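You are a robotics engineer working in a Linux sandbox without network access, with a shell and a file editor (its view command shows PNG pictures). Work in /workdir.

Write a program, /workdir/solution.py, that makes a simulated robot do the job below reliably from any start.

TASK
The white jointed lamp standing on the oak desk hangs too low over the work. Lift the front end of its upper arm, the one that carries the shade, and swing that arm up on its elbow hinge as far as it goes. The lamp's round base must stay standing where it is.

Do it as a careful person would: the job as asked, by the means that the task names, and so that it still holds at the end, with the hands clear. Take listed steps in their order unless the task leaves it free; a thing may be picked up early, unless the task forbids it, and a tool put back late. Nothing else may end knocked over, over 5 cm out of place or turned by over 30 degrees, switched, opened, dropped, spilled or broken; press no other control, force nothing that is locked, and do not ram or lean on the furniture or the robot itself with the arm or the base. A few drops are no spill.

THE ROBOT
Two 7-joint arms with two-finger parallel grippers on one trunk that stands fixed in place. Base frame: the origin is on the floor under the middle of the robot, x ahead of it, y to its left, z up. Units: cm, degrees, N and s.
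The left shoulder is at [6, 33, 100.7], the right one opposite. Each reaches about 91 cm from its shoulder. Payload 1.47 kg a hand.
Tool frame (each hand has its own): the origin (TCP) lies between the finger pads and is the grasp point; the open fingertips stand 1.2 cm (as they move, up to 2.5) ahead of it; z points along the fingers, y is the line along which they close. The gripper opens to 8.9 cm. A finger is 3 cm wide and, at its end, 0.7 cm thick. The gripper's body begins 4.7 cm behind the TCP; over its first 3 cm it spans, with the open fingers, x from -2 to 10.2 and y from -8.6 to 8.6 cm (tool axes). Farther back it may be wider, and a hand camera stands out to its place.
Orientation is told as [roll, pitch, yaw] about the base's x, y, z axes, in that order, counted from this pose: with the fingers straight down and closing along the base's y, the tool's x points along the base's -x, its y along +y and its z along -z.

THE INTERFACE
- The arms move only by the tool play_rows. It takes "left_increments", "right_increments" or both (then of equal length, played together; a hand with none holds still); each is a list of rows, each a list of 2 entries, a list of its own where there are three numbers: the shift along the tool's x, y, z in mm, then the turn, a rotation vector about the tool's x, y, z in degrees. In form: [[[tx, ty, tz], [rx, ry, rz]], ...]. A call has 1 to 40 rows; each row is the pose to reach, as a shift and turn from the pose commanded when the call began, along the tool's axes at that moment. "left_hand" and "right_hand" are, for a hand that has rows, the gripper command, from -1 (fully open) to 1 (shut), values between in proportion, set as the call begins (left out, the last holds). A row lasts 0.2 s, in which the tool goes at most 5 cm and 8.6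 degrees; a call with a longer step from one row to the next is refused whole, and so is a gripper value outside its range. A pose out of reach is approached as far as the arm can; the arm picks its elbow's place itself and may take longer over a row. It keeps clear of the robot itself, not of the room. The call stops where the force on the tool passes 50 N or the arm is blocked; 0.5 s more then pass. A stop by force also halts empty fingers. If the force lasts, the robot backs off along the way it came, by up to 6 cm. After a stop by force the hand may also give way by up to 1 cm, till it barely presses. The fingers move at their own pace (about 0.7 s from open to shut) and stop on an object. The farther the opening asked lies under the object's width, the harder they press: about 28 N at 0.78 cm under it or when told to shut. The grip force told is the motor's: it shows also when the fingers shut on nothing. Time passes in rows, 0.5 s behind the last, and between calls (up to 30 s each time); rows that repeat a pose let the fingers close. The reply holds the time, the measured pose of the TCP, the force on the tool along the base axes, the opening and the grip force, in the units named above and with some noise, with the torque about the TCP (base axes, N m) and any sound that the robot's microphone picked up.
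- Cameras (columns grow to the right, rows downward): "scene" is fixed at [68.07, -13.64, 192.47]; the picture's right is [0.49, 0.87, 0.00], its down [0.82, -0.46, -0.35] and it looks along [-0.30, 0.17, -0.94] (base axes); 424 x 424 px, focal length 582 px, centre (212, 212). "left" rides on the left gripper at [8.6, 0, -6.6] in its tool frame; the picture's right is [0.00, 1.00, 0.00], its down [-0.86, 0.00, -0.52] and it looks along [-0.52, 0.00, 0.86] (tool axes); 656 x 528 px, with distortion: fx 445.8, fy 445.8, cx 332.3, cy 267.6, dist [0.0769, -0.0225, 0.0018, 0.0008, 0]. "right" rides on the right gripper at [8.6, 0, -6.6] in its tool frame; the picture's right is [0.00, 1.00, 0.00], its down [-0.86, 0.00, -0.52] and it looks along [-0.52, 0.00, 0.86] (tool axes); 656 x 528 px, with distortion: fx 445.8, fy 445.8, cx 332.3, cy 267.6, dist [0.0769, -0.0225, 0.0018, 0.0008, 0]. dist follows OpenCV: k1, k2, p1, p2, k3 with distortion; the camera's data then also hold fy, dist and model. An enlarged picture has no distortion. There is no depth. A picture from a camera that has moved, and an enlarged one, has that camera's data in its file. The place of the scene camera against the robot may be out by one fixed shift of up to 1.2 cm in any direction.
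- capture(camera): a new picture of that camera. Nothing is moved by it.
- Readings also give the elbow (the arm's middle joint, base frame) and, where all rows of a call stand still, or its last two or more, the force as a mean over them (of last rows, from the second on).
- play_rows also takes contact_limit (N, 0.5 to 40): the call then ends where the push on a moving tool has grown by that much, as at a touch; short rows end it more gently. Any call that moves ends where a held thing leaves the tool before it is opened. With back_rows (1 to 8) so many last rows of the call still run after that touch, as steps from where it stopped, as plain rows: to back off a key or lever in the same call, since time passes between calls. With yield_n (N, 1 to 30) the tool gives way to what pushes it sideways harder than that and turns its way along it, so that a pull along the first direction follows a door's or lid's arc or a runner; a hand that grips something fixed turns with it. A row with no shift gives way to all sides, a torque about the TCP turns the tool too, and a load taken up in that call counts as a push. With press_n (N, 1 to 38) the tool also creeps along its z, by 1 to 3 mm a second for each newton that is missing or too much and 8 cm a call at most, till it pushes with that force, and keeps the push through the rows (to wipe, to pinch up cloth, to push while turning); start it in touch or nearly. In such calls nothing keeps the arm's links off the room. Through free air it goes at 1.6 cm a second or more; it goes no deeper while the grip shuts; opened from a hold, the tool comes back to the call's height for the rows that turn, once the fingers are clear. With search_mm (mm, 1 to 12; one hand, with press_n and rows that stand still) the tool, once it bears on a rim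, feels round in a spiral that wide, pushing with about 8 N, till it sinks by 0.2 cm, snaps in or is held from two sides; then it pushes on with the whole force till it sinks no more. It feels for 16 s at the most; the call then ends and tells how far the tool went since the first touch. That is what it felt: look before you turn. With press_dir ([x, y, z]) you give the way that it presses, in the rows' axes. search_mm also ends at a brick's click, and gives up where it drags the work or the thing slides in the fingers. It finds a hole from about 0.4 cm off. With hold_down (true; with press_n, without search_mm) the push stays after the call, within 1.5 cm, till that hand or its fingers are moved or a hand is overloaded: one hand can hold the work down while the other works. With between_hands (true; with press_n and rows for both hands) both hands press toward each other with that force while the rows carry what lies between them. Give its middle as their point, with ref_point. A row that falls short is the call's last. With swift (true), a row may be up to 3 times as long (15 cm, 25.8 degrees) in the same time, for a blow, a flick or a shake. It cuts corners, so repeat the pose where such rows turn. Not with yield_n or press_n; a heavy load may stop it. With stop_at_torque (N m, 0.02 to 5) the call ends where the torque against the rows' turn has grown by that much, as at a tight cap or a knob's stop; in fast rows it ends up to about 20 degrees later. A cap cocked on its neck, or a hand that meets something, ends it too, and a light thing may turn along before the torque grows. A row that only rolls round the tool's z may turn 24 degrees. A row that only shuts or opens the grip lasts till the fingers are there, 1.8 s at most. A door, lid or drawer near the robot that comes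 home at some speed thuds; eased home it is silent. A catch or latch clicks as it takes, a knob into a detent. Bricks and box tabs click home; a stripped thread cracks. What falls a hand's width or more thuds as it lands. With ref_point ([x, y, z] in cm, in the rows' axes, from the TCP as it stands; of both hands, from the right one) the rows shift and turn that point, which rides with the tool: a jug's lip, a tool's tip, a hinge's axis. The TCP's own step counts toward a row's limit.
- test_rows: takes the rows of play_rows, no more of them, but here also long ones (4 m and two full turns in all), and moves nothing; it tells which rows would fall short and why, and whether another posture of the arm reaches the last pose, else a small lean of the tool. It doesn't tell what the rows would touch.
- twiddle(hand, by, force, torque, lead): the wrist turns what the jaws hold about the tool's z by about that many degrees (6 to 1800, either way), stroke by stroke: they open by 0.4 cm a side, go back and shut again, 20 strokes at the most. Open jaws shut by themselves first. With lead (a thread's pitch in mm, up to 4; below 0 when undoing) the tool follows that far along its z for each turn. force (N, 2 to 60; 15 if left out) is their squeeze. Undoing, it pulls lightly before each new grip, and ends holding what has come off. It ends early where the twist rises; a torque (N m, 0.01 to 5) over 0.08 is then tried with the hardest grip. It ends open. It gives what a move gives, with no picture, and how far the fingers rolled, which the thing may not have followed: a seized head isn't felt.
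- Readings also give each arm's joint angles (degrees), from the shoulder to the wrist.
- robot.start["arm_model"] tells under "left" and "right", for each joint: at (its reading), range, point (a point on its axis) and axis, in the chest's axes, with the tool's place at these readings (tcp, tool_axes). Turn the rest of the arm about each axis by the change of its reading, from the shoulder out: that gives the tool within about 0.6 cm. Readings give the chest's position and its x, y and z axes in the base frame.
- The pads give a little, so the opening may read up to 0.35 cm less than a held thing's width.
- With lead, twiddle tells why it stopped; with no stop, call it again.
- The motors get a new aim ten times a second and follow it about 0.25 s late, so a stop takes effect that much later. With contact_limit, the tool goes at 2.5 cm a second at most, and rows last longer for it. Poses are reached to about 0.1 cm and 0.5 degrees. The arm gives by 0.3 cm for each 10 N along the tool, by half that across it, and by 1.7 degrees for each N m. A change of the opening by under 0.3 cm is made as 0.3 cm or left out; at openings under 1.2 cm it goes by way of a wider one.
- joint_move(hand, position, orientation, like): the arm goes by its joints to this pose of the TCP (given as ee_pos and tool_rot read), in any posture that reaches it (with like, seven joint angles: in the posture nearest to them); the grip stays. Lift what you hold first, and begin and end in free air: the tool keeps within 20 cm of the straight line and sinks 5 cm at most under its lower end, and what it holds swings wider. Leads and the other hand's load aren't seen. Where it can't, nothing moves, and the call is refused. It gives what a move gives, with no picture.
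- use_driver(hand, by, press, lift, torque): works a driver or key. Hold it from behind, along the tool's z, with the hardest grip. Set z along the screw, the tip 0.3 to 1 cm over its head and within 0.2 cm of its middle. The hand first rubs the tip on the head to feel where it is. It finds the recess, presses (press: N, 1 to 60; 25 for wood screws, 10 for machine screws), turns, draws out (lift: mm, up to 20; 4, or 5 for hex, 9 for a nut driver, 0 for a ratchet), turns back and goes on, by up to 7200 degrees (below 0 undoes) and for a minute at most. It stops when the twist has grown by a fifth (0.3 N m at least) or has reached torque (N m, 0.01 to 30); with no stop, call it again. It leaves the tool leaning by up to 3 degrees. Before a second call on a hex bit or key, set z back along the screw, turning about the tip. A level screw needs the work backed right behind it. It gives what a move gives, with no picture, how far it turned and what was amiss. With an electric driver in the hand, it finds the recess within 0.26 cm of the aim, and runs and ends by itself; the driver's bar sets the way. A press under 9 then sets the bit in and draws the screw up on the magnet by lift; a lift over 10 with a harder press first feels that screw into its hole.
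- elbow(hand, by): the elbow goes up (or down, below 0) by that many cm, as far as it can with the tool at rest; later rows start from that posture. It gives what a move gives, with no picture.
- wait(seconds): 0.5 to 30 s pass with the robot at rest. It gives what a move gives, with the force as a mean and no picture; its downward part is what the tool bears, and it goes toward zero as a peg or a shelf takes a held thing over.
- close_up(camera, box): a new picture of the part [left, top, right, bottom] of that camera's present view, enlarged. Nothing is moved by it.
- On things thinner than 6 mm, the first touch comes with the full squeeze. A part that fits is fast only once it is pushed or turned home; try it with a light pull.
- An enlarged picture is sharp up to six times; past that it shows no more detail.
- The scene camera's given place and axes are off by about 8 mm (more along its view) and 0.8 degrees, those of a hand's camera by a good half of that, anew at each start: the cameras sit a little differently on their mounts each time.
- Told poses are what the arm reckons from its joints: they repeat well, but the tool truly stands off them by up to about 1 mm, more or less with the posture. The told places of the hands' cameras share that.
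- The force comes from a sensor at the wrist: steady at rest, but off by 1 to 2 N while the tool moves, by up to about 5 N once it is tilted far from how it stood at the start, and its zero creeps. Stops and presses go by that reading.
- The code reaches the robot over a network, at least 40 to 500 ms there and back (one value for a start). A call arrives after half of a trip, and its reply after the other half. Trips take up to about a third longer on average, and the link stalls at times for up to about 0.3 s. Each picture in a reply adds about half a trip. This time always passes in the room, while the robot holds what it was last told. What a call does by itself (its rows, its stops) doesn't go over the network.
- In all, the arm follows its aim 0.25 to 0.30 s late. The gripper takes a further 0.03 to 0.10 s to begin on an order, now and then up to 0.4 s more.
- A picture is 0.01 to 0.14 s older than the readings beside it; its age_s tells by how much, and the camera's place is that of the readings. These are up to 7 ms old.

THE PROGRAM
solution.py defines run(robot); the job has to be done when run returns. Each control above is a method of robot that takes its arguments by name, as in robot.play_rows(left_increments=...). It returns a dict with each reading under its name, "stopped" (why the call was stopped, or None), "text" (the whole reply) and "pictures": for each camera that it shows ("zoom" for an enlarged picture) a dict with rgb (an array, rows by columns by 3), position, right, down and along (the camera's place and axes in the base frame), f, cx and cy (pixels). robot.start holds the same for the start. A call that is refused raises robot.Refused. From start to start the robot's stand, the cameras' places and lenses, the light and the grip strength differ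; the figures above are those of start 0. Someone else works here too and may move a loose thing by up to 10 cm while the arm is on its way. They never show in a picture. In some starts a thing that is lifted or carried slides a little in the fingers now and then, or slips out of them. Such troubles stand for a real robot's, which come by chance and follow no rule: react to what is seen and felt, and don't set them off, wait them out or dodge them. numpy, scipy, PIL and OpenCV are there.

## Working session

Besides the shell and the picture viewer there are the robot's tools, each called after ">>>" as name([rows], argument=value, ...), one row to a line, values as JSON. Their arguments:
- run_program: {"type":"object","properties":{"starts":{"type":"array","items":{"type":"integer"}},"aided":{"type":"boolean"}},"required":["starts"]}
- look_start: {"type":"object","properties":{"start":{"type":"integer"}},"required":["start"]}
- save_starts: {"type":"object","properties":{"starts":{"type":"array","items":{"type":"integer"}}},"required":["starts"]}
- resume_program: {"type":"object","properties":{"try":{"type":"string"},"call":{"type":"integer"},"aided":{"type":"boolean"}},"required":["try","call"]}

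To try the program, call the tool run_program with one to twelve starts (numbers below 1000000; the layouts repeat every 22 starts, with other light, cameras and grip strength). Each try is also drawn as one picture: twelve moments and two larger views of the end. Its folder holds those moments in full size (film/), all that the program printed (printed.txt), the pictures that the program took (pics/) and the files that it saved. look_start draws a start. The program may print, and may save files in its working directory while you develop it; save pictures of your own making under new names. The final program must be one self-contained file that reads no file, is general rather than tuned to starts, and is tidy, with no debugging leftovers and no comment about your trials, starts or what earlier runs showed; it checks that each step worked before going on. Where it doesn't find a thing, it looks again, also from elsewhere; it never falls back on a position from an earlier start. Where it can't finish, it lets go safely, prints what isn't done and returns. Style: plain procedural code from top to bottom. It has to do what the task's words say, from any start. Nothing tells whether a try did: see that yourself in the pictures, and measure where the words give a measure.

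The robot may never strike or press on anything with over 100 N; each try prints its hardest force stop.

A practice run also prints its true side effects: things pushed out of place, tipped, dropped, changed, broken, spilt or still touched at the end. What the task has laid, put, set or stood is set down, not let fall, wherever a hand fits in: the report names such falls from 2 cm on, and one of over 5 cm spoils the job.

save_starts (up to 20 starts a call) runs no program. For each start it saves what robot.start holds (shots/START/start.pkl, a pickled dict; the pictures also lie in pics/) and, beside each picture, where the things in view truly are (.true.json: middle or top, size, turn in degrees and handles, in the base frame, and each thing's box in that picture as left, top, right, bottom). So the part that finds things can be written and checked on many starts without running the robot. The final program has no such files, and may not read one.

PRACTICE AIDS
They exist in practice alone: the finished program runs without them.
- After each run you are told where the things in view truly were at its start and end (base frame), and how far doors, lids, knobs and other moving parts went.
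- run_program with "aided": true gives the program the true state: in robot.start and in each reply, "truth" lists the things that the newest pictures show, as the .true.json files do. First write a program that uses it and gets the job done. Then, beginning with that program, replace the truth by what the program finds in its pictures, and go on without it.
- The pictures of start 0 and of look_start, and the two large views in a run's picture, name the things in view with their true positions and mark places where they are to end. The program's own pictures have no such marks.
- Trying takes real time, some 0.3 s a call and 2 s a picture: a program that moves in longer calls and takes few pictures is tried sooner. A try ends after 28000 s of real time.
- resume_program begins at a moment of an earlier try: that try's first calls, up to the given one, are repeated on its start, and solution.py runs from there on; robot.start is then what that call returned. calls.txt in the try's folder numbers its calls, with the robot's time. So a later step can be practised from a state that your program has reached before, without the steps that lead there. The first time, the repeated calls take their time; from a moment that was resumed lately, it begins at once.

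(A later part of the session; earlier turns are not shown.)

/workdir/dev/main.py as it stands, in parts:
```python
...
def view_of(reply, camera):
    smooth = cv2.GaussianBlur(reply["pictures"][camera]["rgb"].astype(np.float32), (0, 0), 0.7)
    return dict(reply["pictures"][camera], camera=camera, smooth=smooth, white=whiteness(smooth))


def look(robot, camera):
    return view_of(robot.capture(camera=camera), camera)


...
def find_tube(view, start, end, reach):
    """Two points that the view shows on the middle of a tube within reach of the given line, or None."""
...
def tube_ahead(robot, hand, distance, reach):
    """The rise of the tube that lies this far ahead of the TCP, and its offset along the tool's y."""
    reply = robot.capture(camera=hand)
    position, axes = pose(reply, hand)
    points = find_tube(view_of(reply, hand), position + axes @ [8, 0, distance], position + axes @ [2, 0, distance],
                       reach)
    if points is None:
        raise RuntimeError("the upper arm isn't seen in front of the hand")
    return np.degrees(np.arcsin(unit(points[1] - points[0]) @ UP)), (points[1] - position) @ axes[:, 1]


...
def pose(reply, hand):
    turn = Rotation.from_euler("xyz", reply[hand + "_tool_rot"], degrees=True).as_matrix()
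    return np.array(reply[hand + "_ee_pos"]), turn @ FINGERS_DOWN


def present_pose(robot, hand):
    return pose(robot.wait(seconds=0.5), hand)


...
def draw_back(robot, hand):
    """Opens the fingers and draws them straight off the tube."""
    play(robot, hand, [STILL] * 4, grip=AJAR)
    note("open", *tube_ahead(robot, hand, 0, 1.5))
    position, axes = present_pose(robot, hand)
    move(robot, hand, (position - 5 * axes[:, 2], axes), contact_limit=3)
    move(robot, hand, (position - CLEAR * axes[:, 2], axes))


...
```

>>> run_program(starts=[0,1,2], aided=true)

```text
start 0: the program ran to its end; ended at 81 s after 45 calls; force stops 0; side effects: lamp boom was not taken as far as it goes; picture: runs/011_start0/film.png
truly, at the start (base frame, cm): upper lamp arm middle [62.9, -7.5, 115.2], turned to -0.0 degrees (shut 0.0, open 40.0); lamp button middle [52.4, -20.2, 120.9], slid to -0.0 (shut 0.0, open 0.3); lamp shade middle [52.4, -20.2, 111.3], turned to -0.0 degrees (shut 0.0, open 45.0)
truly, at the end (base frame, cm): upper lamp arm middle [62.9, -7.5, 115.2], turned to -0.0 degrees (shut 0.0, open 40.0); lamp button middle [52.4, -20.2, 120.9], slid to -0.0 (shut 0.0, open 0.3); lamp shade middle [52.4, -20.2, 111.3], turned to -0.0 degrees (shut 0.0, open 45.0)
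truly, parts that move: upper lamp arm turns from 0 (shut) to 40 (open) degrees: -0 at the start, -0 to -0 on the way, -0 at the end; lamp button slides from 0 (shut) to 3 (open) mm: -0 at the start, -0 to -0 on the way, -0 at the end; lamp shade turns from 0 (shut) to 45 (open) degrees: -0 at the start, -0 to -0 on the way, -0 at the end; lower lamp arm turns from 0 (shut) to 20 (open) degrees: 0.1 at the start, 0.1 to 0.1 on the way, 0.1 at the end; lamp post turns from -60 (shut) to 60 (open) degrees: -0 at the start, -0 to -0 on the way, -0 at the end
home [37, -19, 6, 65, -8, 113, -159]
True side [57, -21, -40, 108, 26, 64, -176]
[-54, 39, 121, 151, 32, -63, 47] -> [-84, 62, 122, 149, 26, -32, 27]
True near [-28, 44, 96, 130, 26, -59, 40]
True wait [-84, 62, 122, 149, 24, -31, 29]
home [37, -19, 6, 65, -8, 113, -159]
True side [57, -21, -40, 108, 26, 63, -175]
[100, -56, -52, 150, 30, -40, 33] -> [96, -62, -58, 149, 24, -31, 30]
True near [152, -42, -84, 130, 26, -59, 42]
True wait [95, -61, -59, 149, 22, -31, 31]
home [38, -19, 6, 65, -8, 113, -159]
True side [57, -21, -40, 108, 26, 63, -175]
[-30, 0, 80, 150, 20, -50, 50] -> [3, -28, 7, 140, 124, 38, -27]
True near [-19, -14, 58, 121, 175, 24, -62]
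True wait [-9, -29, 17, 140, 125, 42, -24]
home [36, -19, 6, 66, -7, 113, -159]

start 1: the program ran to its end; ended at 85 s after 45 calls; force stops 0; side effects: lamp boom was not taken as far as it goes; picture: runs/011_start1/film.png
truly, at the start (base frame, cm): upper lamp arm middle [67.9, -2.5, 115.2], turned to -0.0 degrees (shut 0.0, open 40.0); lamp button middle [57.3, -15.2, 120.9], slid to -0.0 (shut 0.0, open 0.3); lamp shade middle [57.4, -15.2, 111.3], turned to -0.0 degrees (shut 0.0, open 45.0)
truly, at the end (base frame, cm): upper lamp arm middle [67.9, -2.5, 115.2], turned to -0.0 degrees (shut 0.0, open 40.0); lamp button middle [57.3, -15.2, 120.9], slid to -0.0 (shut 0.0, open 0.3); lamp shade middle [57.4, -15.2, 111.3], turned to -0.0 degrees (shut 0.0, open 45.0)
truly, parts that move: upper lamp arm turns from 0 (shut) to 40 (open) degrees: -0 at the start, -0 to -0 on the way, -0 at the end; lamp button slides from 0 (shut) to 3 (open) mm: -0 at the start, -0 to -0 on the way, -0 at the end; lamp shade turns from 0 (shut) to 45 (open) degrees: -0 at the start, -0 to -0 on the way, -0 at the end; lower lamp arm turns from 0 (shut) to 20 (open) degrees: 0.1 at the start, 0.1 to 0.1 on the way, 0.1 at the end; lamp post turns from -60 (shut) to 60 (open) degrees: -0 at the start, -0 to -0 on the way, -0 at the end
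home [47, -20, 2, 66, -15, 113, -151]
True side [85, -23, -68, 98, 18, 67, -175]
[-54, 39, 121, 151, 32, -63, 47] -> [-11, -19, 11, 133, 118, 48, -24]
True near [-4, -7, 37, 120, 163, 25, -59]
True wait [-10, -19, 10, 133, 118, 48, -24]
home [46, -19, 2, 66, -15, 114, -151]
True side [84, -24, -68, 98, 18, 66, -175]
[100, -56, -52, 150, 30, -40, 33] -> [29, -20, -23, 132, 116, 36, -30]
True near [33, -6, 1, 119, 165, 25, -64]
True wait [28, -20, -22, 132, 116, 36, -30]
home [45, -20, 2, 66, -14, 113, -151]
True side [84, -23, -68, 98, 18, 67, -175]
[-30, 0, 80, 150, 20, -50, 50] -> [18, -19, -14, 132, 117, 40, -29]
True near [24, -6, 10, 119, 164, 24, -63]
True wait [18, -19, -14, 132, 117, 40, -29]
home [45, -20, 3, 66, -14, 113, -152]

start 2: the program ran to its end; ended at 77 s after 45 calls; force stops 0; side effects: lamp boom was not taken as far as it goes; picture: runs/011_start2/film.png
truly, at the start (base frame, cm): upper lamp arm middle [62.9, -2.5, 115.2], turned to -0.0 degrees (shut 0.0, open 40.0); lamp button middle [52.3, -15.2, 120.9], slid to -0.0 (shut 0.0, open 0.3); lamp shade middle [52.4, -15.2, 111.3], turned to -0.0 degrees (shut 0.0, open 45.0)
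truly, at the end (base frame, cm): upper lamp arm middle [62.9, -2.5, 115.2], turned to -0.0 degrees (shut 0.0, open 40.0); lamp button middle [52.3, -15.2, 120.9], slid to -0.0 (shut 0.0, open 0.3); lamp shade middle [52.4, -15.2, 111.3], turned to -0.0 degrees (shut 0.0, open 45.0)
truly, parts that move: upper lamp arm turns from 0 (shut) to 40 (open) degrees: -0 at the start, -0 to -0 on the way, -0 at the end; lamp button slides from 0 (shut) to 3 (open) mm: -0 at the start, -0 to -0 on the way, -0 at the end; lamp shade turns from 0 (shut) to 45 (open) degrees: -0 at the start, -0 to -0 on the way, -0 at the end; lower lamp arm turns from 0 (shut) to 20 (open) degrees: 0.1 at the start, 0.1 to 0.1 on the way, 0.1 at the end; lamp post turns from -60 (shut) to 60 (open) degrees: -0 at the start, -0 to -0 on the way, -0 at the end
home [34, -19, 8, 65, -9, 114, -156]
True side [63, -26, -48, 108, 20, 66, -175]
[-54, 39, 121, 151, 32, -63, 47] -> [-17, -30, 15, 142, 118, 51, -20]
True near [-18, -22, 50, 128, 161, 28, -44]
True wait [-16, -31, 14, 142, 118, 50, -20]
home [33, -19, 8, 65, -8, 114, -156]
True side [63, -26, -48, 107, 20, 66, -175]
[100, -56, -52, 150, 30, -40, 33] -> [26, -31, -19, 140, 115, 33, -30]
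True near [22, -14, 14, 127, 170, 24, -67]
True wait [26, -30, -18, 140, 115, 33, -30]
home [35, -19, 7, 65, -9, 114, -156]
True side [62, -26, -48, 108, 21, 66, -176]
[-30, 0, 80, 150, 20, -50, 50] -> [18, -30, -13, 140, 115, 36, -28]
True near [16, -14, 20, 127, 169, 24, -64]
True wait [17, -30, -12, 141, 116, 37, -28]
home [33, -19, 8, 65, -8, 114, -156]
```

```bash
cd /workdir; for d in runs/007* runs/008*; do echo $d; grep -v "F \[" $d/printed.txt | cut -c1-200 | sed -n 1,9p;  grep "F \[" $d/printed.txt | sed -n '1p;$p' | sed 's/.*None//' ; done
```

```text
runs/007_start0
right [29.63, -13.17, 138.83] [56.2, -17.9, -4.1, 64.2, -12.8, 114.9, -157.2] None
left [29.79, 13.53, 138.72] [37.0, -17.5, 5.9, 63.8, -6.7, 114.9, -160.5] None
[ 50.2  11.8 120.2] off plane 22.1 [50.23, 11.81, 120.19] [-31.7, -47.5, 44.4, 130.4, 56.0, 36.0, 56.9] None
[ 51.9  13.  107.6] off plane 21.6 [51.9, 13.01, 107.64] [-32.6, -22.9, 52.9, 158.5, 173.7, 75.1, -87.7] None
[ 49.5   5.5 118.6] off plane 18.6 [51.71, 12.29, 108.71] [11.3, -19.0, 11.5, 156.4, 175.5, 62.2, -98.4] None
[93.6, -44.9, -67.1, 151.1, 175.2, 52.0, -139.0]
{'stopped': None, 'text': 'left hand would fall short: row 1, 2, 3, 4 (row 1: joint 5 at its end (1 is at the shoulder); short by 23.4 cm and 28.0 degrees; another posture of the arm reaches the last 
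runs/007_start1
right [29.68, -12.59, 139.45] [41.5, -19.9, 3.9, 66.8, -7.3, 110.3, -163.2] None
left [30.2, 14.75, 139.19] [47.0, -18.3, 0.9, 64.3, -13.4, 115.1, -152.1] None
[ 55.2  16.7 120.2] off plane 22.1 [55.23, 16.7, 120.19] [-38.8, -38.8, 44.9, 126.2, 59.4, 34.8, 46.8] None
[ 56.9  18.  107.6] off plane 21.6 [56.82, 17.96, 107.65] [-58.4, -18.5, 66.3, 152.3, 163.6, 79.6, -83.7] None
[ 54.5  10.5 118.6] off plane 18.6 [54.48, 10.57, 118.69] [-21.7, -6.6, 56.3, 96.7, 149.0, -35.6, -22.3] None
[-39.5, -19.2, 68.6, 121.2, 156.6, 29.7, -40.2]
{'stopped': None, 'text': 'every row is in reach', 'every row is in reach': '', 'truth': [{'name': 'upper lamp arm', 'centre': [67.9, -2.5, 115.2], 'handles': [[67.9, -2.5, 115.2]], 'moves': 'turns', 
runs/007_start2
right [29.28, -12.15, 139.06] [55.5, -18.3, -3.5, 64.9, -10.9, 113.1, -161.2] None
left [30.06, 14.52, 138.52] [33.4, -17.0, 7.7, 62.9, -7.3, 116.7, -156.8] None
[ 50.2  16.7 120.2] off plane 22.1 [50.14, 16.72, 120.21] [-30.6, -47.6, 37.8, 133.5, 57.7, 37.8, 49.3] None
[ 51.9  18.  107.6] off plane 21.6 [51.92, 17.96, 107.59] [-48.1, -32.6, 60.9, 162.1, 170.1, 81.0, -75.2] None
[ 49.5  10.5 118.6] off plane 18.6 [49.4, 10.51, 118.63] [-6.7, -15.4, 41.5, 104.1, 155.6, -35.7, -24.8] None
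[-28.7, -30.4, 60.0, 129.0, 157.4, 30.0, -32.4]
{'stopped': None, 'text': 'every row is in reach', 'every row is in reach': '', 'truth': [{'name': 'upper lamp arm', 'centre': [62.9, -2.5, 115.2], 'handles': [[62.9, -2.5, 115.2]], 'moves': 'turns', 
runs/008_start0
  go right 0.02 [56.2, -17.5, -4.4, 63.7, -12.4, 115.3, -157.3] [4.2, -36.41, 130.2] None
  go left 0.1 [37.0, -17.3, 6.0, 63.6, -6.8, 115.1, -160.2] [2.7, 34.79, 130.19] None
  go left 0.09 [86.3, -27.4, -42.1, 100.3, -20.5, 70.1, -175.3] [8.9, 43.19, 128.5] None
[99.8, -56.1, -51.7, 151.3, 30.3, -39.4, 33.4] [13.91, 54.51, 119.71]
err along 0.5 perp -0.12102638266399324
every row is in reach
  go left 0.13 [152.6, -37.5, -86.7, 130.4, 25.1, -57.5, 47.0] [24.01, 36.39, 124.08] None
  go left 0.11 [172.4, -43.3, -102.8, 109.4, 24.3, -51.4, 40.6] [27.4, 30.69, 121.2] None
[ 3.2 -0.1 -2.1] [-0.15 -0.29 -0.28]
 [ 172  -43 -103  109   24  -51   40]
 [161 -42 -86  93  50 -36  52]
runs/008_start1
  go right 0.11 [41.5, -19.8, 4.2, 66.7, -7.7, 110.5, -163.1] [1.98, -35.99, 130.02] None
  go left 0.07 [47.0, -18.4, 1.1, 64.5, -13.5, 115.0, -152.0] [2.99, 36.1, 130.2] None
  go left 0.14 [103.5, -35.5, -56.2, 94.1, -32.4, 75.5, -175.3] [13.71, 46.2, 126.2] None
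[7.0, -25.6, 3.4, 136.4, 123.2, 36.1, -25.7] [-1.89, 33.7, 129.39]
err along 0.5 perp 0.05385617666638945
every row is in reach
  go left 0.1 [6.3, -6.8, 27.8, 119.2, 166.3, 24.1, -63.3] [6.9, 30.4, 130.3] None
  go left 0.07 [9.3, 12.9, 28.6, 97.8, 171.6, 19.2, -76.8] [16.5, 28.7, 128.22] None
[-0.6  0.2  0. ] [-0.01  0.    0.04]
 [  9  13  28  98 172  19 -77]
 [-14  25  60  71 146  -6 -25]
runs/008_start2
  go right 0.09 [55.5, -18.2, -3.6, 64.7, -11.0, 113.2, -161.4] [3.89, -36.6, 130.2] None
  go left 0.05 [33.4, -17.3, 7.7, 63.2, -7.3, 116.4, -156.7] [2.52, 34.5, 130.21] None
  go left 0.11 [87.6, -35.5, -43.0, 102.5, -26.4, 74.0, -175.1] [9.01, 47.02, 126.79] None
[89.2, -62.8, -48.5, 153.8, 33.1, -31.1, 28.2] [9.61, 57.5, 117.18]
err along -0.4999999999999999 perp 0.1478085796985699
every row is in reach
  go left 0.08 [138.2, -44.1, -76.4, 137.6, 23.8, -56.4, 41.6] [23.89, 42.2, 122.58] None
  go left 0.1 [157.6, -45.8, -93.1, 118.3, 21.2, -50.8, 39.3] [27.58, 36.2, 120.91] None
[2.4 0.5 0.8] [ 0.07  0.1  -0.28]
 [158 -46 -93 118  21 -51  39]
 [146 -43 -77 100  50 -33  51]
runs/008_start3
  go right 0.07 [56.1, -17.6, -4.1, 63.8, -12.7, 115.3, -157.4] [4.21, -36.41, 130.21] None
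  go left 0.03 [41.1, -17.3, 3.9, 63.7, -8.4, 115.2, -159.3] [2.9, 35.19, 130.2] None
  go left 0.16 [85.6, -27.0, -41.7, 100.4, -19.7, 70.1, -175.6] [8.7, 43.0, 128.6] None
[-17.3, -40.1, 31.4, 143.4, 130.4, 41.0, -14.3] [-7.89, 25.81, 126.0]
err along 0.5 perp -0.18334741830426698
every row is in reach
  go left 0.09 [-38.0, -31.1, 73.1, 121.2, 165.2, 25.6, -35.4] [-1.8, 20.52, 126.61] None
  go left 0.13 [-69.6, -33.7, 100.1, 101.4, 164.5, 22.5, -31.4] [4.89, 15.21, 124.62] None
[-0.1 -0.2  0.7] [0.09 0.06 0.06]
 [-69 -34 100 102 165  23 -32]
 [-96 -14 129  86 133   9  21]
runs/008_start4
  go right 0.05 [43.4, -19.9, 2.9, 66.9, -8.0, 110.4, -162.7] [2.11, -36.29, 130.0] None
  go left 0.06 [46.5, -18.4, 1.2, 64.4, -13.2, 115.1, -152.2] [3.0, 36.0, 130.2] None
  go left 0.09 [103.7, -35.5, -56.2, 93.7, -32.7, 75.8, -175.5] [13.69, 46.18, 126.28] None
[7.2, -25.6, 3.2, 136.4, 123.0, 36.0, -25.9] [-1.91, 33.7, 129.4]
err along -0.49999999999999994 perp 0.008843367458120744
every row is in reach
  go left 0.07 [7.2, -6.3, 25.9, 119.2, 164.3, 24.8, -61.7] [7.2, 30.5, 130.31] None
  go left 0.07 [10.3, 12.8, 26.6, 98.0, 168.7, 19.5, -73.8] [16.5, 28.7, 128.19] None
[1.1 0.9 2.2] [ 0.24  0.33 -0.22]
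 [ 10  13  27  98 169  20 -74]
 [-15  24  60  73 138  -5 -16]
runs/008_start5
  go right 0.06 [41.2, -18.1, 3.8, 64.7, -5.6, 112.9, -165.1] [2.7, -35.39, 130.21] None
  go left 0.02 [38.0, -16.7, 5.2, 62.5, -8.7, 117.1, -155.9] [3.0, 34.7, 130.29] None
  go left 0.12 [86.8, -35.4, -42.6, 102.7, -26.3, 73.6, -175.3] [8.8, 47.0, 126.79] None
[89.8, -63.2, -49.0, 154.0, 32.5, -31.7, 28.1] [9.89, 57.6, 117.0]
err along 0.4999999999999999 perp -0.017992463719701535
every row is in reach
  go left 0.11 [139.7, -42.9, -76.9, 137.7, 24.3, -57.4, 42.7] [23.89, 41.39, 122.98] None
  go left 0.09 [159.1, -44.5, -94.0, 118.0, 22.0, -51.2, 39.9] [27.3, 35.51, 121.31] None
[ 2.  -1.   3.7] [ 0.31  0.41 -0.02]
 [159 -44 -94 118  22 -51  40]
 [148 -43 -77 100  50 -34  52]
```

```bash
cd /workdir; python - <<'EOF'
s=open('dev/main.py').read()
s=s.replace('''    reply = robot.capture(camera=hand)
    position, axes = pose(reply, hand)
    points = find_tube(view_of(reply, hand), position + axes @ [8, 0, distance], position + axes @ [2, 0, distance],
                       reach)
''','''    position, axes = present_pose(robot, hand)
    points = find_tube(look(robot, hand), position + axes @ [8, 0, distance], position + axes @ [2, 0, distance], reach)
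''')
open('dev/main.py','w').write(s)
EOF
cat dev/main.py dev/wrap.py > solution.py
```

```text
(no output)
```

>>> run_program(starts=[0,1,2], aided=true)

```text
start 0: the program ran to its end; ended at 37 s after 35 calls; force stops 0; side effects: lamp boom is still touched; lamp boom was not taken as far as it goes; picture: runs/012_start0/film.png
truly, at the start (base frame, cm): upper lamp arm middle [62.9, -7.5, 115.2], turned to -0.0 degrees (shut 0.0, open 40.0); lamp button middle [52.4, -20.2, 120.9], slid to -0.0 (shut 0.0, open 0.3); lamp shade middle [52.4, -20.2, 111.3], turned to -0.0 degrees (shut 0.0, open 45.0)
truly, at the end (base frame, cm): upper lamp arm middle [63.0, -7.4, 115.6], turned to 1.9 degrees (shut 0.0, open 40.0); lamp button middle [52.6, -20.0, 121.9], slid to -0.0 (shut 0.0, open 0.3); lamp shade middle [52.4, -20.2, 112.3], turned to -0.0 degrees (shut 0.0, open 45.0); lower lamp arm middle [70.5, 1.6, 98.3], turned to 0.2 degrees (shut 0.0, open 20.0); left speaker power switch middle [93.6, 6.0, 110.4], turned to -11.0 degrees (shut -11.0, open 11.0); lamp post middle [70.0, 1.0, 80.2], turned to -0.0 degrees (shut -60.0, open 60.0); monitor screen middle [95.9, -32.0, 105.1], turned to -0.0 degrees (shut 0.0, open 12.0)
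truly, parts that move: upper lamp arm turns from 0 (shut) to 40 (open) degrees: -0 at the start, -0 to 1.9 on the way, 1.9 at the end; lamp button slides from 0 (shut) to 3 (open) mm: -0 at the start, -0 to -0 on the way, -0 at the end; lamp shade turns from 0 (shut) to 45 (open) degrees: -0 at the start, -0 to -0 on the way, -0 at the end; lower lamp arm turns from 0 (shut) to 20 (open) degrees: 0.1 at the start, 0.1 to 0.2 on the way, 0.2 at the end; left speaker power switch turns from -11 (shut) to 11 (open) degrees: -11 at the start, -11 to -11 on the way, -11 at the end; lamp post turns from -60 (shut) to 60 (open) degrees: -0 at the start, -0 to -0 on the way, -0 at the end; monitor screen turns from 0 (shut) to 12 (open) degrees: -0 at the start, -0 to -0 on the way, -0 at the end
0.1, [70.0, 1.0, 82.7])]
   >> measured 70.91 1.85 112.69 230.03 11.05 -2.72 9.00 0.02
19 cap right [('upper', -0.0, [70.9, 2.1, 112.7]), ('lower', 0.1, [70.0, 1.0, 82.7])]
   >> base -0.08 -0.07 0.00
21 play_ l 25.2 [58.58, -12.82, 116.41] [90.2, -11.5, -130.0] F [3.2, -0.3, -2.2] T [-0.16, -0.3, -0.26] 5.29 0.0 None [-78, -22, 112, 101, 170, 22, -48]
24 cap left [('upper', -0.0, [70.9, 2.1, 112.7]), ('lower', 0.1, [70.0, 1.0, 82.7])]
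25 cap right [('upper', -0.0, [70.9, 2.1, 112.7]), ('lower', 0.1, [70.0, 1.0, 82.7])]
   >> base -0.13 -0.12 0.00
26 play_ l 30.1 [58.56, -12.83, 116.5] [90.2, -11.3, -130.0] F [2.81, -0.77, -0.61] T [-0.06, -0.32, -0.22] 1.11 28.3 None [-78, -22, 112, 101, 170, 22, -48]
27 play_ l 31.3 [58.59, -12.79, 116.52] [89.8, -11.6, -130.0] F [2.18, -1.86, -6.42] T [0.2, -0.57, -0.33] 1.11 28.2 None [-78, -22, 112, 101, 169, 21, -48]
29 cap left [('upper', 0.0, [70.9, 2.1, 112.7]), ('lower', 0.2, [70.0, 1.0, 82.7])]
   >> swing 1.00 10.80 0.00 1.30
30 play_ l 33.7 [58.72, -12.67, 116.88] [89.9, -12.6, -129.9] F [2.72, -0.38, -10.9] T [0.2, -0.5, -0.29] 1.11 27.8 None [-78, -22, 113, 100, 169, 21, -47]
32 cap left [('upper', 0.9, [71.0, 2.2, 112.7]), ('lower', 0.2, [70.0, 1.0, 82.7])]
   >> swing 2.00 11.74 0.06 2.05
33 play_ l 36.0 [58.76, -12.68, 117.18] [90.0, -13.5, -129.9] F [2.79, -0.49, -11.41] T [0.13, -0.5, -0.22] 1.11 28.1 None [-79, -22, 113, 100, 169, 21, -46]
35 cap left [('upper', 1.9, [70.9, 2.1, 112.7]), ('lower', 0.2, [70.0, 1.0, 82.7])]
Traceback (most recent call last):
  File "solution.py", line 459, in run
    _run(p)
    ~~~~^^^
  File "solution.py", line 421, in run
    top = swing_up(robot, hand, hold)
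  File "solution.py", line 385, in swing_up
    rises.append(tube_ahead(robot, hand, 0, 0.8)[0])
                 ~~~~~~~~~~^^^^^^^^^^^^^^^^^^^^^
  File "solution.py", line 241, in tube_ahead
    raise RuntimeError("the upper arm isn't seen in front of the hand")
RuntimeError: the upper arm isn't seen in front of the hand
Traceback (most recent call last):
  File "solution.py", line 459, in run
    _run(p)
    ~~~~^^^
  File "solution.py", line 421, in run
    top = swing_up(robot, hand, hold)
  File "solution.py", line 385, in swing_up
    rises.append(tube_ahead(robot, hand, 0, 0.8)[0])
                 ~~~~~~~~~~^^^^^^^^^^^^^^^^^^^^^
  File "solution.py", line 241, in tube_ahead
    raise RuntimeError("the upper arm isn't seen in front of the hand")
RuntimeError: the upper arm isn't seen in front of the hand

start 1: the program ran to its end; ended at 199 s after 187 calls; force stops 0; side effects: none; picture: runs/012_start1/film.png
truly, at the start (base frame, cm): upper lamp arm middle [67.9, -2.5, 115.2], turned to -0.0 degrees (shut 0.0, open 40.0); lamp button middle [57.3, -15.2, 120.9], slid to -0.0 (shut 0.0, open 0.3); lamp shade middle [57.4, -15.2, 111.3], turned to -0.0 degrees (shut 0.0, open 45.0)
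truly, at the end (base frame, cm): upper lamp arm middle [70.9, 1.0, 122.7], turned to 40.0 degrees (shut 0.0, open 40.0); lamp button middle [65.2, -5.9, 137.7], slid to -0.0 (shut 0.0, open 0.3); lamp shade middle [61.2, -10.7, 130.3], turned to -0.0 degrees (shut 0.0, open 45.0); lower lamp arm middle [75.5, 6.5, 98.3], turned to 0.0 degrees (shut 0.0, open 20.0)
truly, parts that move: upper lamp arm turns from 0 (shut) to 40 (open) degrees: -0 at the start, -0 to 40 on the way, 40 at the end; lamp button slides from 0 (shut) to 3 (open) mm: -0 at the start, -0 to -0 on the way, -0 at the end; lamp shade turns from 0 (shut) to 45 (open) degrees: -0 at the start, -0 to -0 on the way, -0 at the end; lower lamp arm turns from 0 (shut) to 20 (open) degrees: 0.1 at the start, 0 to 0.2 on the way, 0 at the end; left speaker power switch turns from -11 (shut) to 11 (open) degrees: -11 at the start, -11 to -11 on the way, -11 at the end; lamp post turns from -60 (shut) to 60 (open) degrees: -0 at the start, -0.3 to -0 on the way, -0.1 at the end; monitor screen turns from 0 (shut) to 12 (open) degrees: -0 at the start, -0 to -0 on the way, -0 at the end
 7.5, 112.8]), ('lower', -0.0, [75.1, 6.1, 82.8])]
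   >> swing 44.00 52.07 2.06 1.93
159 play_ l 168.1 [68.48, -1.96, 128.29] [90.0, -53.3, -130.2] F [-0.33, -0.04, -10.54] T [0.53, -0.56, 0.0] 1.16 25.8 None [-17, 26, 62, 72, 152, -5, -32]
161 cap left [('upper', 40.0, [76.3, 7.4, 112.8]), ('lower', -0.0, [75.1, 6.0, 82.8])]
   >> ease 1.95 51.89 -0.28
162 play_ l 171.1 [68.41, -2.04, 128.25] [90.1, -52.8, -130.2] F [-0.75, -0.53, -9.64] T [0.55, -0.53, 0.1] 1.16 25.8 None [-17, 26, 62, 72, 152, -4, -32]
164 cap left [('upper', 40.0, [76.2, 7.4, 112.7]), ('lower', -0.0, [75.1, 6.0, 82.8])]
   >> ease 1.95 51.76 -0.31
165 play_ l 174.1 [68.32, -2.19, 128.22] [89.9, -52.5, -130.1] F [-1.33, -0.67, -8.1] T [0.49, -0.49, 0.06] 1.16 26.0 None [-17, 26, 62, 72, 152, -4, -32]
167 cap left [('upper', 40.0, [76.1, 7.3, 112.7]), ('lower', -0.0, [75.1, 6.0, 82.7])]
   >> ease 1.78 51.69 -0.29
168 play_ l 177.0 [68.18, -2.3, 128.13] [90.0, -52.1, -130.2] F [-1.48, -2.05, -5.45] T [0.33, -0.35, 0.06] 1.12 25.7 None [-17, 25, 61, 73, 152, -4, -32]
170 cap left [('upper', 40.0, [76.0, 7.2, 112.7]), ('lower', -0.0, [75.0, 6.0, 82.7])]
   >> ease 1.44 51.56 -0.30
171 play_ l 180.0 [68.09, -2.4, 128.1] [90.1, -51.8, -130.3] F [-1.85, -2.04, -4.22] T [0.28, -0.28, 0.05] 1.12 26.0 None [-16, 25, 61, 74, 152, -4, -32]
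173 cap left [('upper', 40.0, [76.0, 7.1, 112.7]), ('lower', -0.0, [75.0, 6.0, 82.7])]
   >> ease 1.24 51.30 -0.30
174 play_ l 183.1 [68.07, -2.4, 128.09] [90.3, -51.7, -130.4] F [-0.74, -1.19, -1.11] T [0.19, -0.24, 0.04] 1.12 25.8 None [-16, 24, 61, 74, 153, -3, -32]
176 cap left [('upper', 40.0, [76.0, 7.1, 112.7]), ('lower', 0.0, [75.0, 6.0, 82.7])]
   >> ease 0.56 51.30 -0.30
177 play_ l 186.7 [68.02, -2.44, 128.05] [89.8, -51.8, -130.0] F [-0.44, -0.11, -0.35] T [-0.08, -0.07, 0.06] 5.36 0.0 None [-16, 24, 60, 73, 153, -4, -32]
179 cap left [('upper', 40.0, [76.0, 7.1, 112.7]), ('lower', 0.0, [75.0, 6.0, 82.7])]
   >> open 51.13 -0.25
182 play_ l 193.5 [64.25, 0.77, 128.02] [89.8, -51.8, -130.0] F [-0.4, 0.2, -0.2] T [-0.02, -0.01, 0.02] 5.36 0.0 None [-43, 18, 84, 88, 152, 0, -28]
184 play_ l 196.7 [52.61, 10.4, 128.04] [89.8, -51.8, -130.1] F [-0.4, -0.6, -0.8] T [-0.09, -0.1, 0.1] 5.36 0.0 None [-105, 33, 142, 115, 156, -2, -35]
186 cap left [('upper', 40.0, [76.0, 7.1, 112.7]), ('lower', 0.0, [75.0, 6.0, 82.7])]
   >> end 52.07 51.74 -0.34
187 cap right [('upper', 40.0, [76.0, 7.1, 112.7]), ('lower', 0.0, [75.0, 6.0, 82.7])]
   >> base 0.00 -0.03 0.00

start 2: the program ran to its end; ended at 179 s after 199 calls; force stops 0; side effects: none; picture: runs/012_start2/film.png
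truly, at the start (base frame, cm): upper lamp arm middle [62.9, -2.5, 115.2], turned to -0.0 degrees (shut 0.0, open 40.0); lamp button middle [52.3, -15.2, 120.9], slid to -0.0 (shut 0.0, open 0.3); lamp shade middle [52.4, -15.2, 111.3], turned to -0.0 degrees (shut 0.0, open 45.0)
truly, at the end (base frame, cm): upper lamp arm middle [65.7, 1.0, 122.7], turned to 40.0 degrees (shut 0.0, open 40.0); lamp button middle [60.0, -5.9, 137.7], slid to -0.0 (shut 0.0, open 0.3); lamp shade middle [56.0, -10.6, 130.3], turned to -0.0 degrees (shut 0.0, open 45.0); lower lamp arm middle [70.4, 6.5, 98.3], turned to 0.0 degrees (shut 0.0, open 20.0)
truly, parts that move: upper lamp arm turns from 0 (shut) to 40 (open) degrees: -0 at the start, -0 to 40 on the way, 40 at the end; lamp button slides from 0 (shut) to 3 (open) mm: -0 at the start, -0 to -0 on the way, -0 at the end; lamp shade turns from 0 (shut) to 45 (open) degrees: -0 at the start, -0 to -0 on the way, -0 at the end; lower lamp arm turns from 0 (shut) to 20 (open) degrees: 0.1 at the start, 0 to 0.1 on the way, 0 at the end; left speaker power switch turns from -11 (shut) to 11 (open) degrees: -11 at the start, -11 to -11 on the way, -11 at the end; lamp post turns from -60 (shut) to 60 (open) degrees: -0 at the start, -0.3 to -0 on the way, -0.2 at the end; monitor screen turns from 0 (shut) to 12 (open) degrees: -0 at the start, -0 to -0 on the way, -0 at the end
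e [0, 5, 36, 92, 135, 7, 5]
170 cap left [('upper', 40.0, [71.3, 7.4, 112.8]), ('lower', -0.0, [70.0, 6.0, 82.8])]
   >> ease 2.52 52.15 -0.00
171 play_ l 153.0 [63.38, -1.84, 128.03] [89.2, -52.4, -129.2] F [3.76, 1.89, -16.46] T [0.55, -0.23, -0.3] 1.11 27.5 None [0, 5, 35, 92, 136, 7, 3]
173 cap left [('upper', 40.0, [71.1, 7.3, 112.7]), ('lower', -0.0, [70.0, 6.0, 82.8])]
   >> ease 2.35 51.94 -0.02
174 play_ l 155.4 [63.27, -1.97, 127.95] [89.1, -52.1, -129.1] F [3.43, 1.61, -16.24] T [0.37, -0.18, -0.28] 1.11 27.9 None [0, 5, 35, 92, 137, 6, 3]
176 cap left [('upper', 40.0, [71.1, 7.3, 112.7]), ('lower', -0.0, [70.0, 6.0, 82.7])]
   >> ease 2.23 51.76 -0.00
177 play_ l 157.9 [63.19, -2.1, 127.93] [89.2, -51.7, -129.1] F [2.75, 1.22, -15.19] T [0.24, -0.03, -0.26] 1.11 28.3 None [0, 5, 35, 92, 138, 6, 1]
179 cap left [('upper', 40.0, [71.0, 7.2, 112.7]), ('lower', -0.0, [70.0, 6.0, 82.7])]
   >> ease 2.04 51.57 -0.02
180 play_ l 160.3 [63.07, -2.15, 127.9] [89.3, -51.6, -129.3] F [3.03, 0.69, -13.93] T [0.26, -0.03, -0.32] 1.11 28.5 None [0, 4, 35, 92, 138, 7, 1]
182 cap left [('upper', 40.0, [70.9, 7.1, 112.7]), ('lower', -0.0, [69.9, 5.9, 82.7])]
   >> ease 1.94 51.45 -0.05
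183 play_ l 162.7 [63.06, -2.2, 127.89] [89.6, -51.4, -129.3] F [2.82, 2.49, -13.15] T [0.17, 0.16, -0.25] 1.11 27.7 None [1, 4, 35, 92, 140, 7, -1]
185 cap left [('upper', 40.0, [70.9, 7.1, 112.7]), ('lower', 0.0, [69.9, 5.9, 82.7])]
   >> ease 1.48 51.49 -0.05
186 play_ l 165.2 [63.0, -2.27, 127.85] [89.6, -51.1, -129.3] F [4.82, 3.2, -12.05] T [-0.08, 0.15, -0.36] 1.11 27.5 None [1, 4, 34, 92, 140, 6, -2]
188 cap left [('upper', 40.0, [70.9, 7.0, 112.7]), ('lower', 0.0, [69.9, 5.9, 82.7])]
   >> ease 0.89 51.36 -0.04
189 play_ l 169.1 [62.92, -2.36, 127.79] [90.0, -50.2, -129.7] F [2.86, 0.73, -0.25] T [0.08, 0.08, -0.33] 5.28 0.1 None [1, 4, 34, 92, 141, 7, -4]
191 cap left [('upper', 40.0, [70.9, 7.1, 112.7]), ('lower', 0.0, [69.9, 5.9, 82.7])]
   >> open 51.33 0.10
194 play_ l 175.1 [59.03, 0.8, 127.73] [90.0, -50.2, -129.6] F [2.8, 0.2, 0.5] T [0.06, 0.05, -0.29] 5.28 0.1 None [0, -8, 31, 105, 136, 13, 8]
196 play_ l 177.9 [47.51, 10.4, 127.72] [90.0, -50.2, -129.7] F [2.6, 0.5, 0.7] T [0.07, 0.07, -0.31] 5.28 0.0 None [8, -39, 16, 135, 118, 21, 31]
198 cap left [('upper', 40.0, [70.9, 7.1, 112.7]), ('lower', 0.0, [69.9, 5.9, 82.7])]
   >> end 52.70 51.23 0.10
199 cap right [('upper', 40.0, [70.9, 7.1, 112.7]), ('lower', 0.0, [69.9, 5.9, 82.7])]
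   >> base 0.01 -0.15 0.00
```

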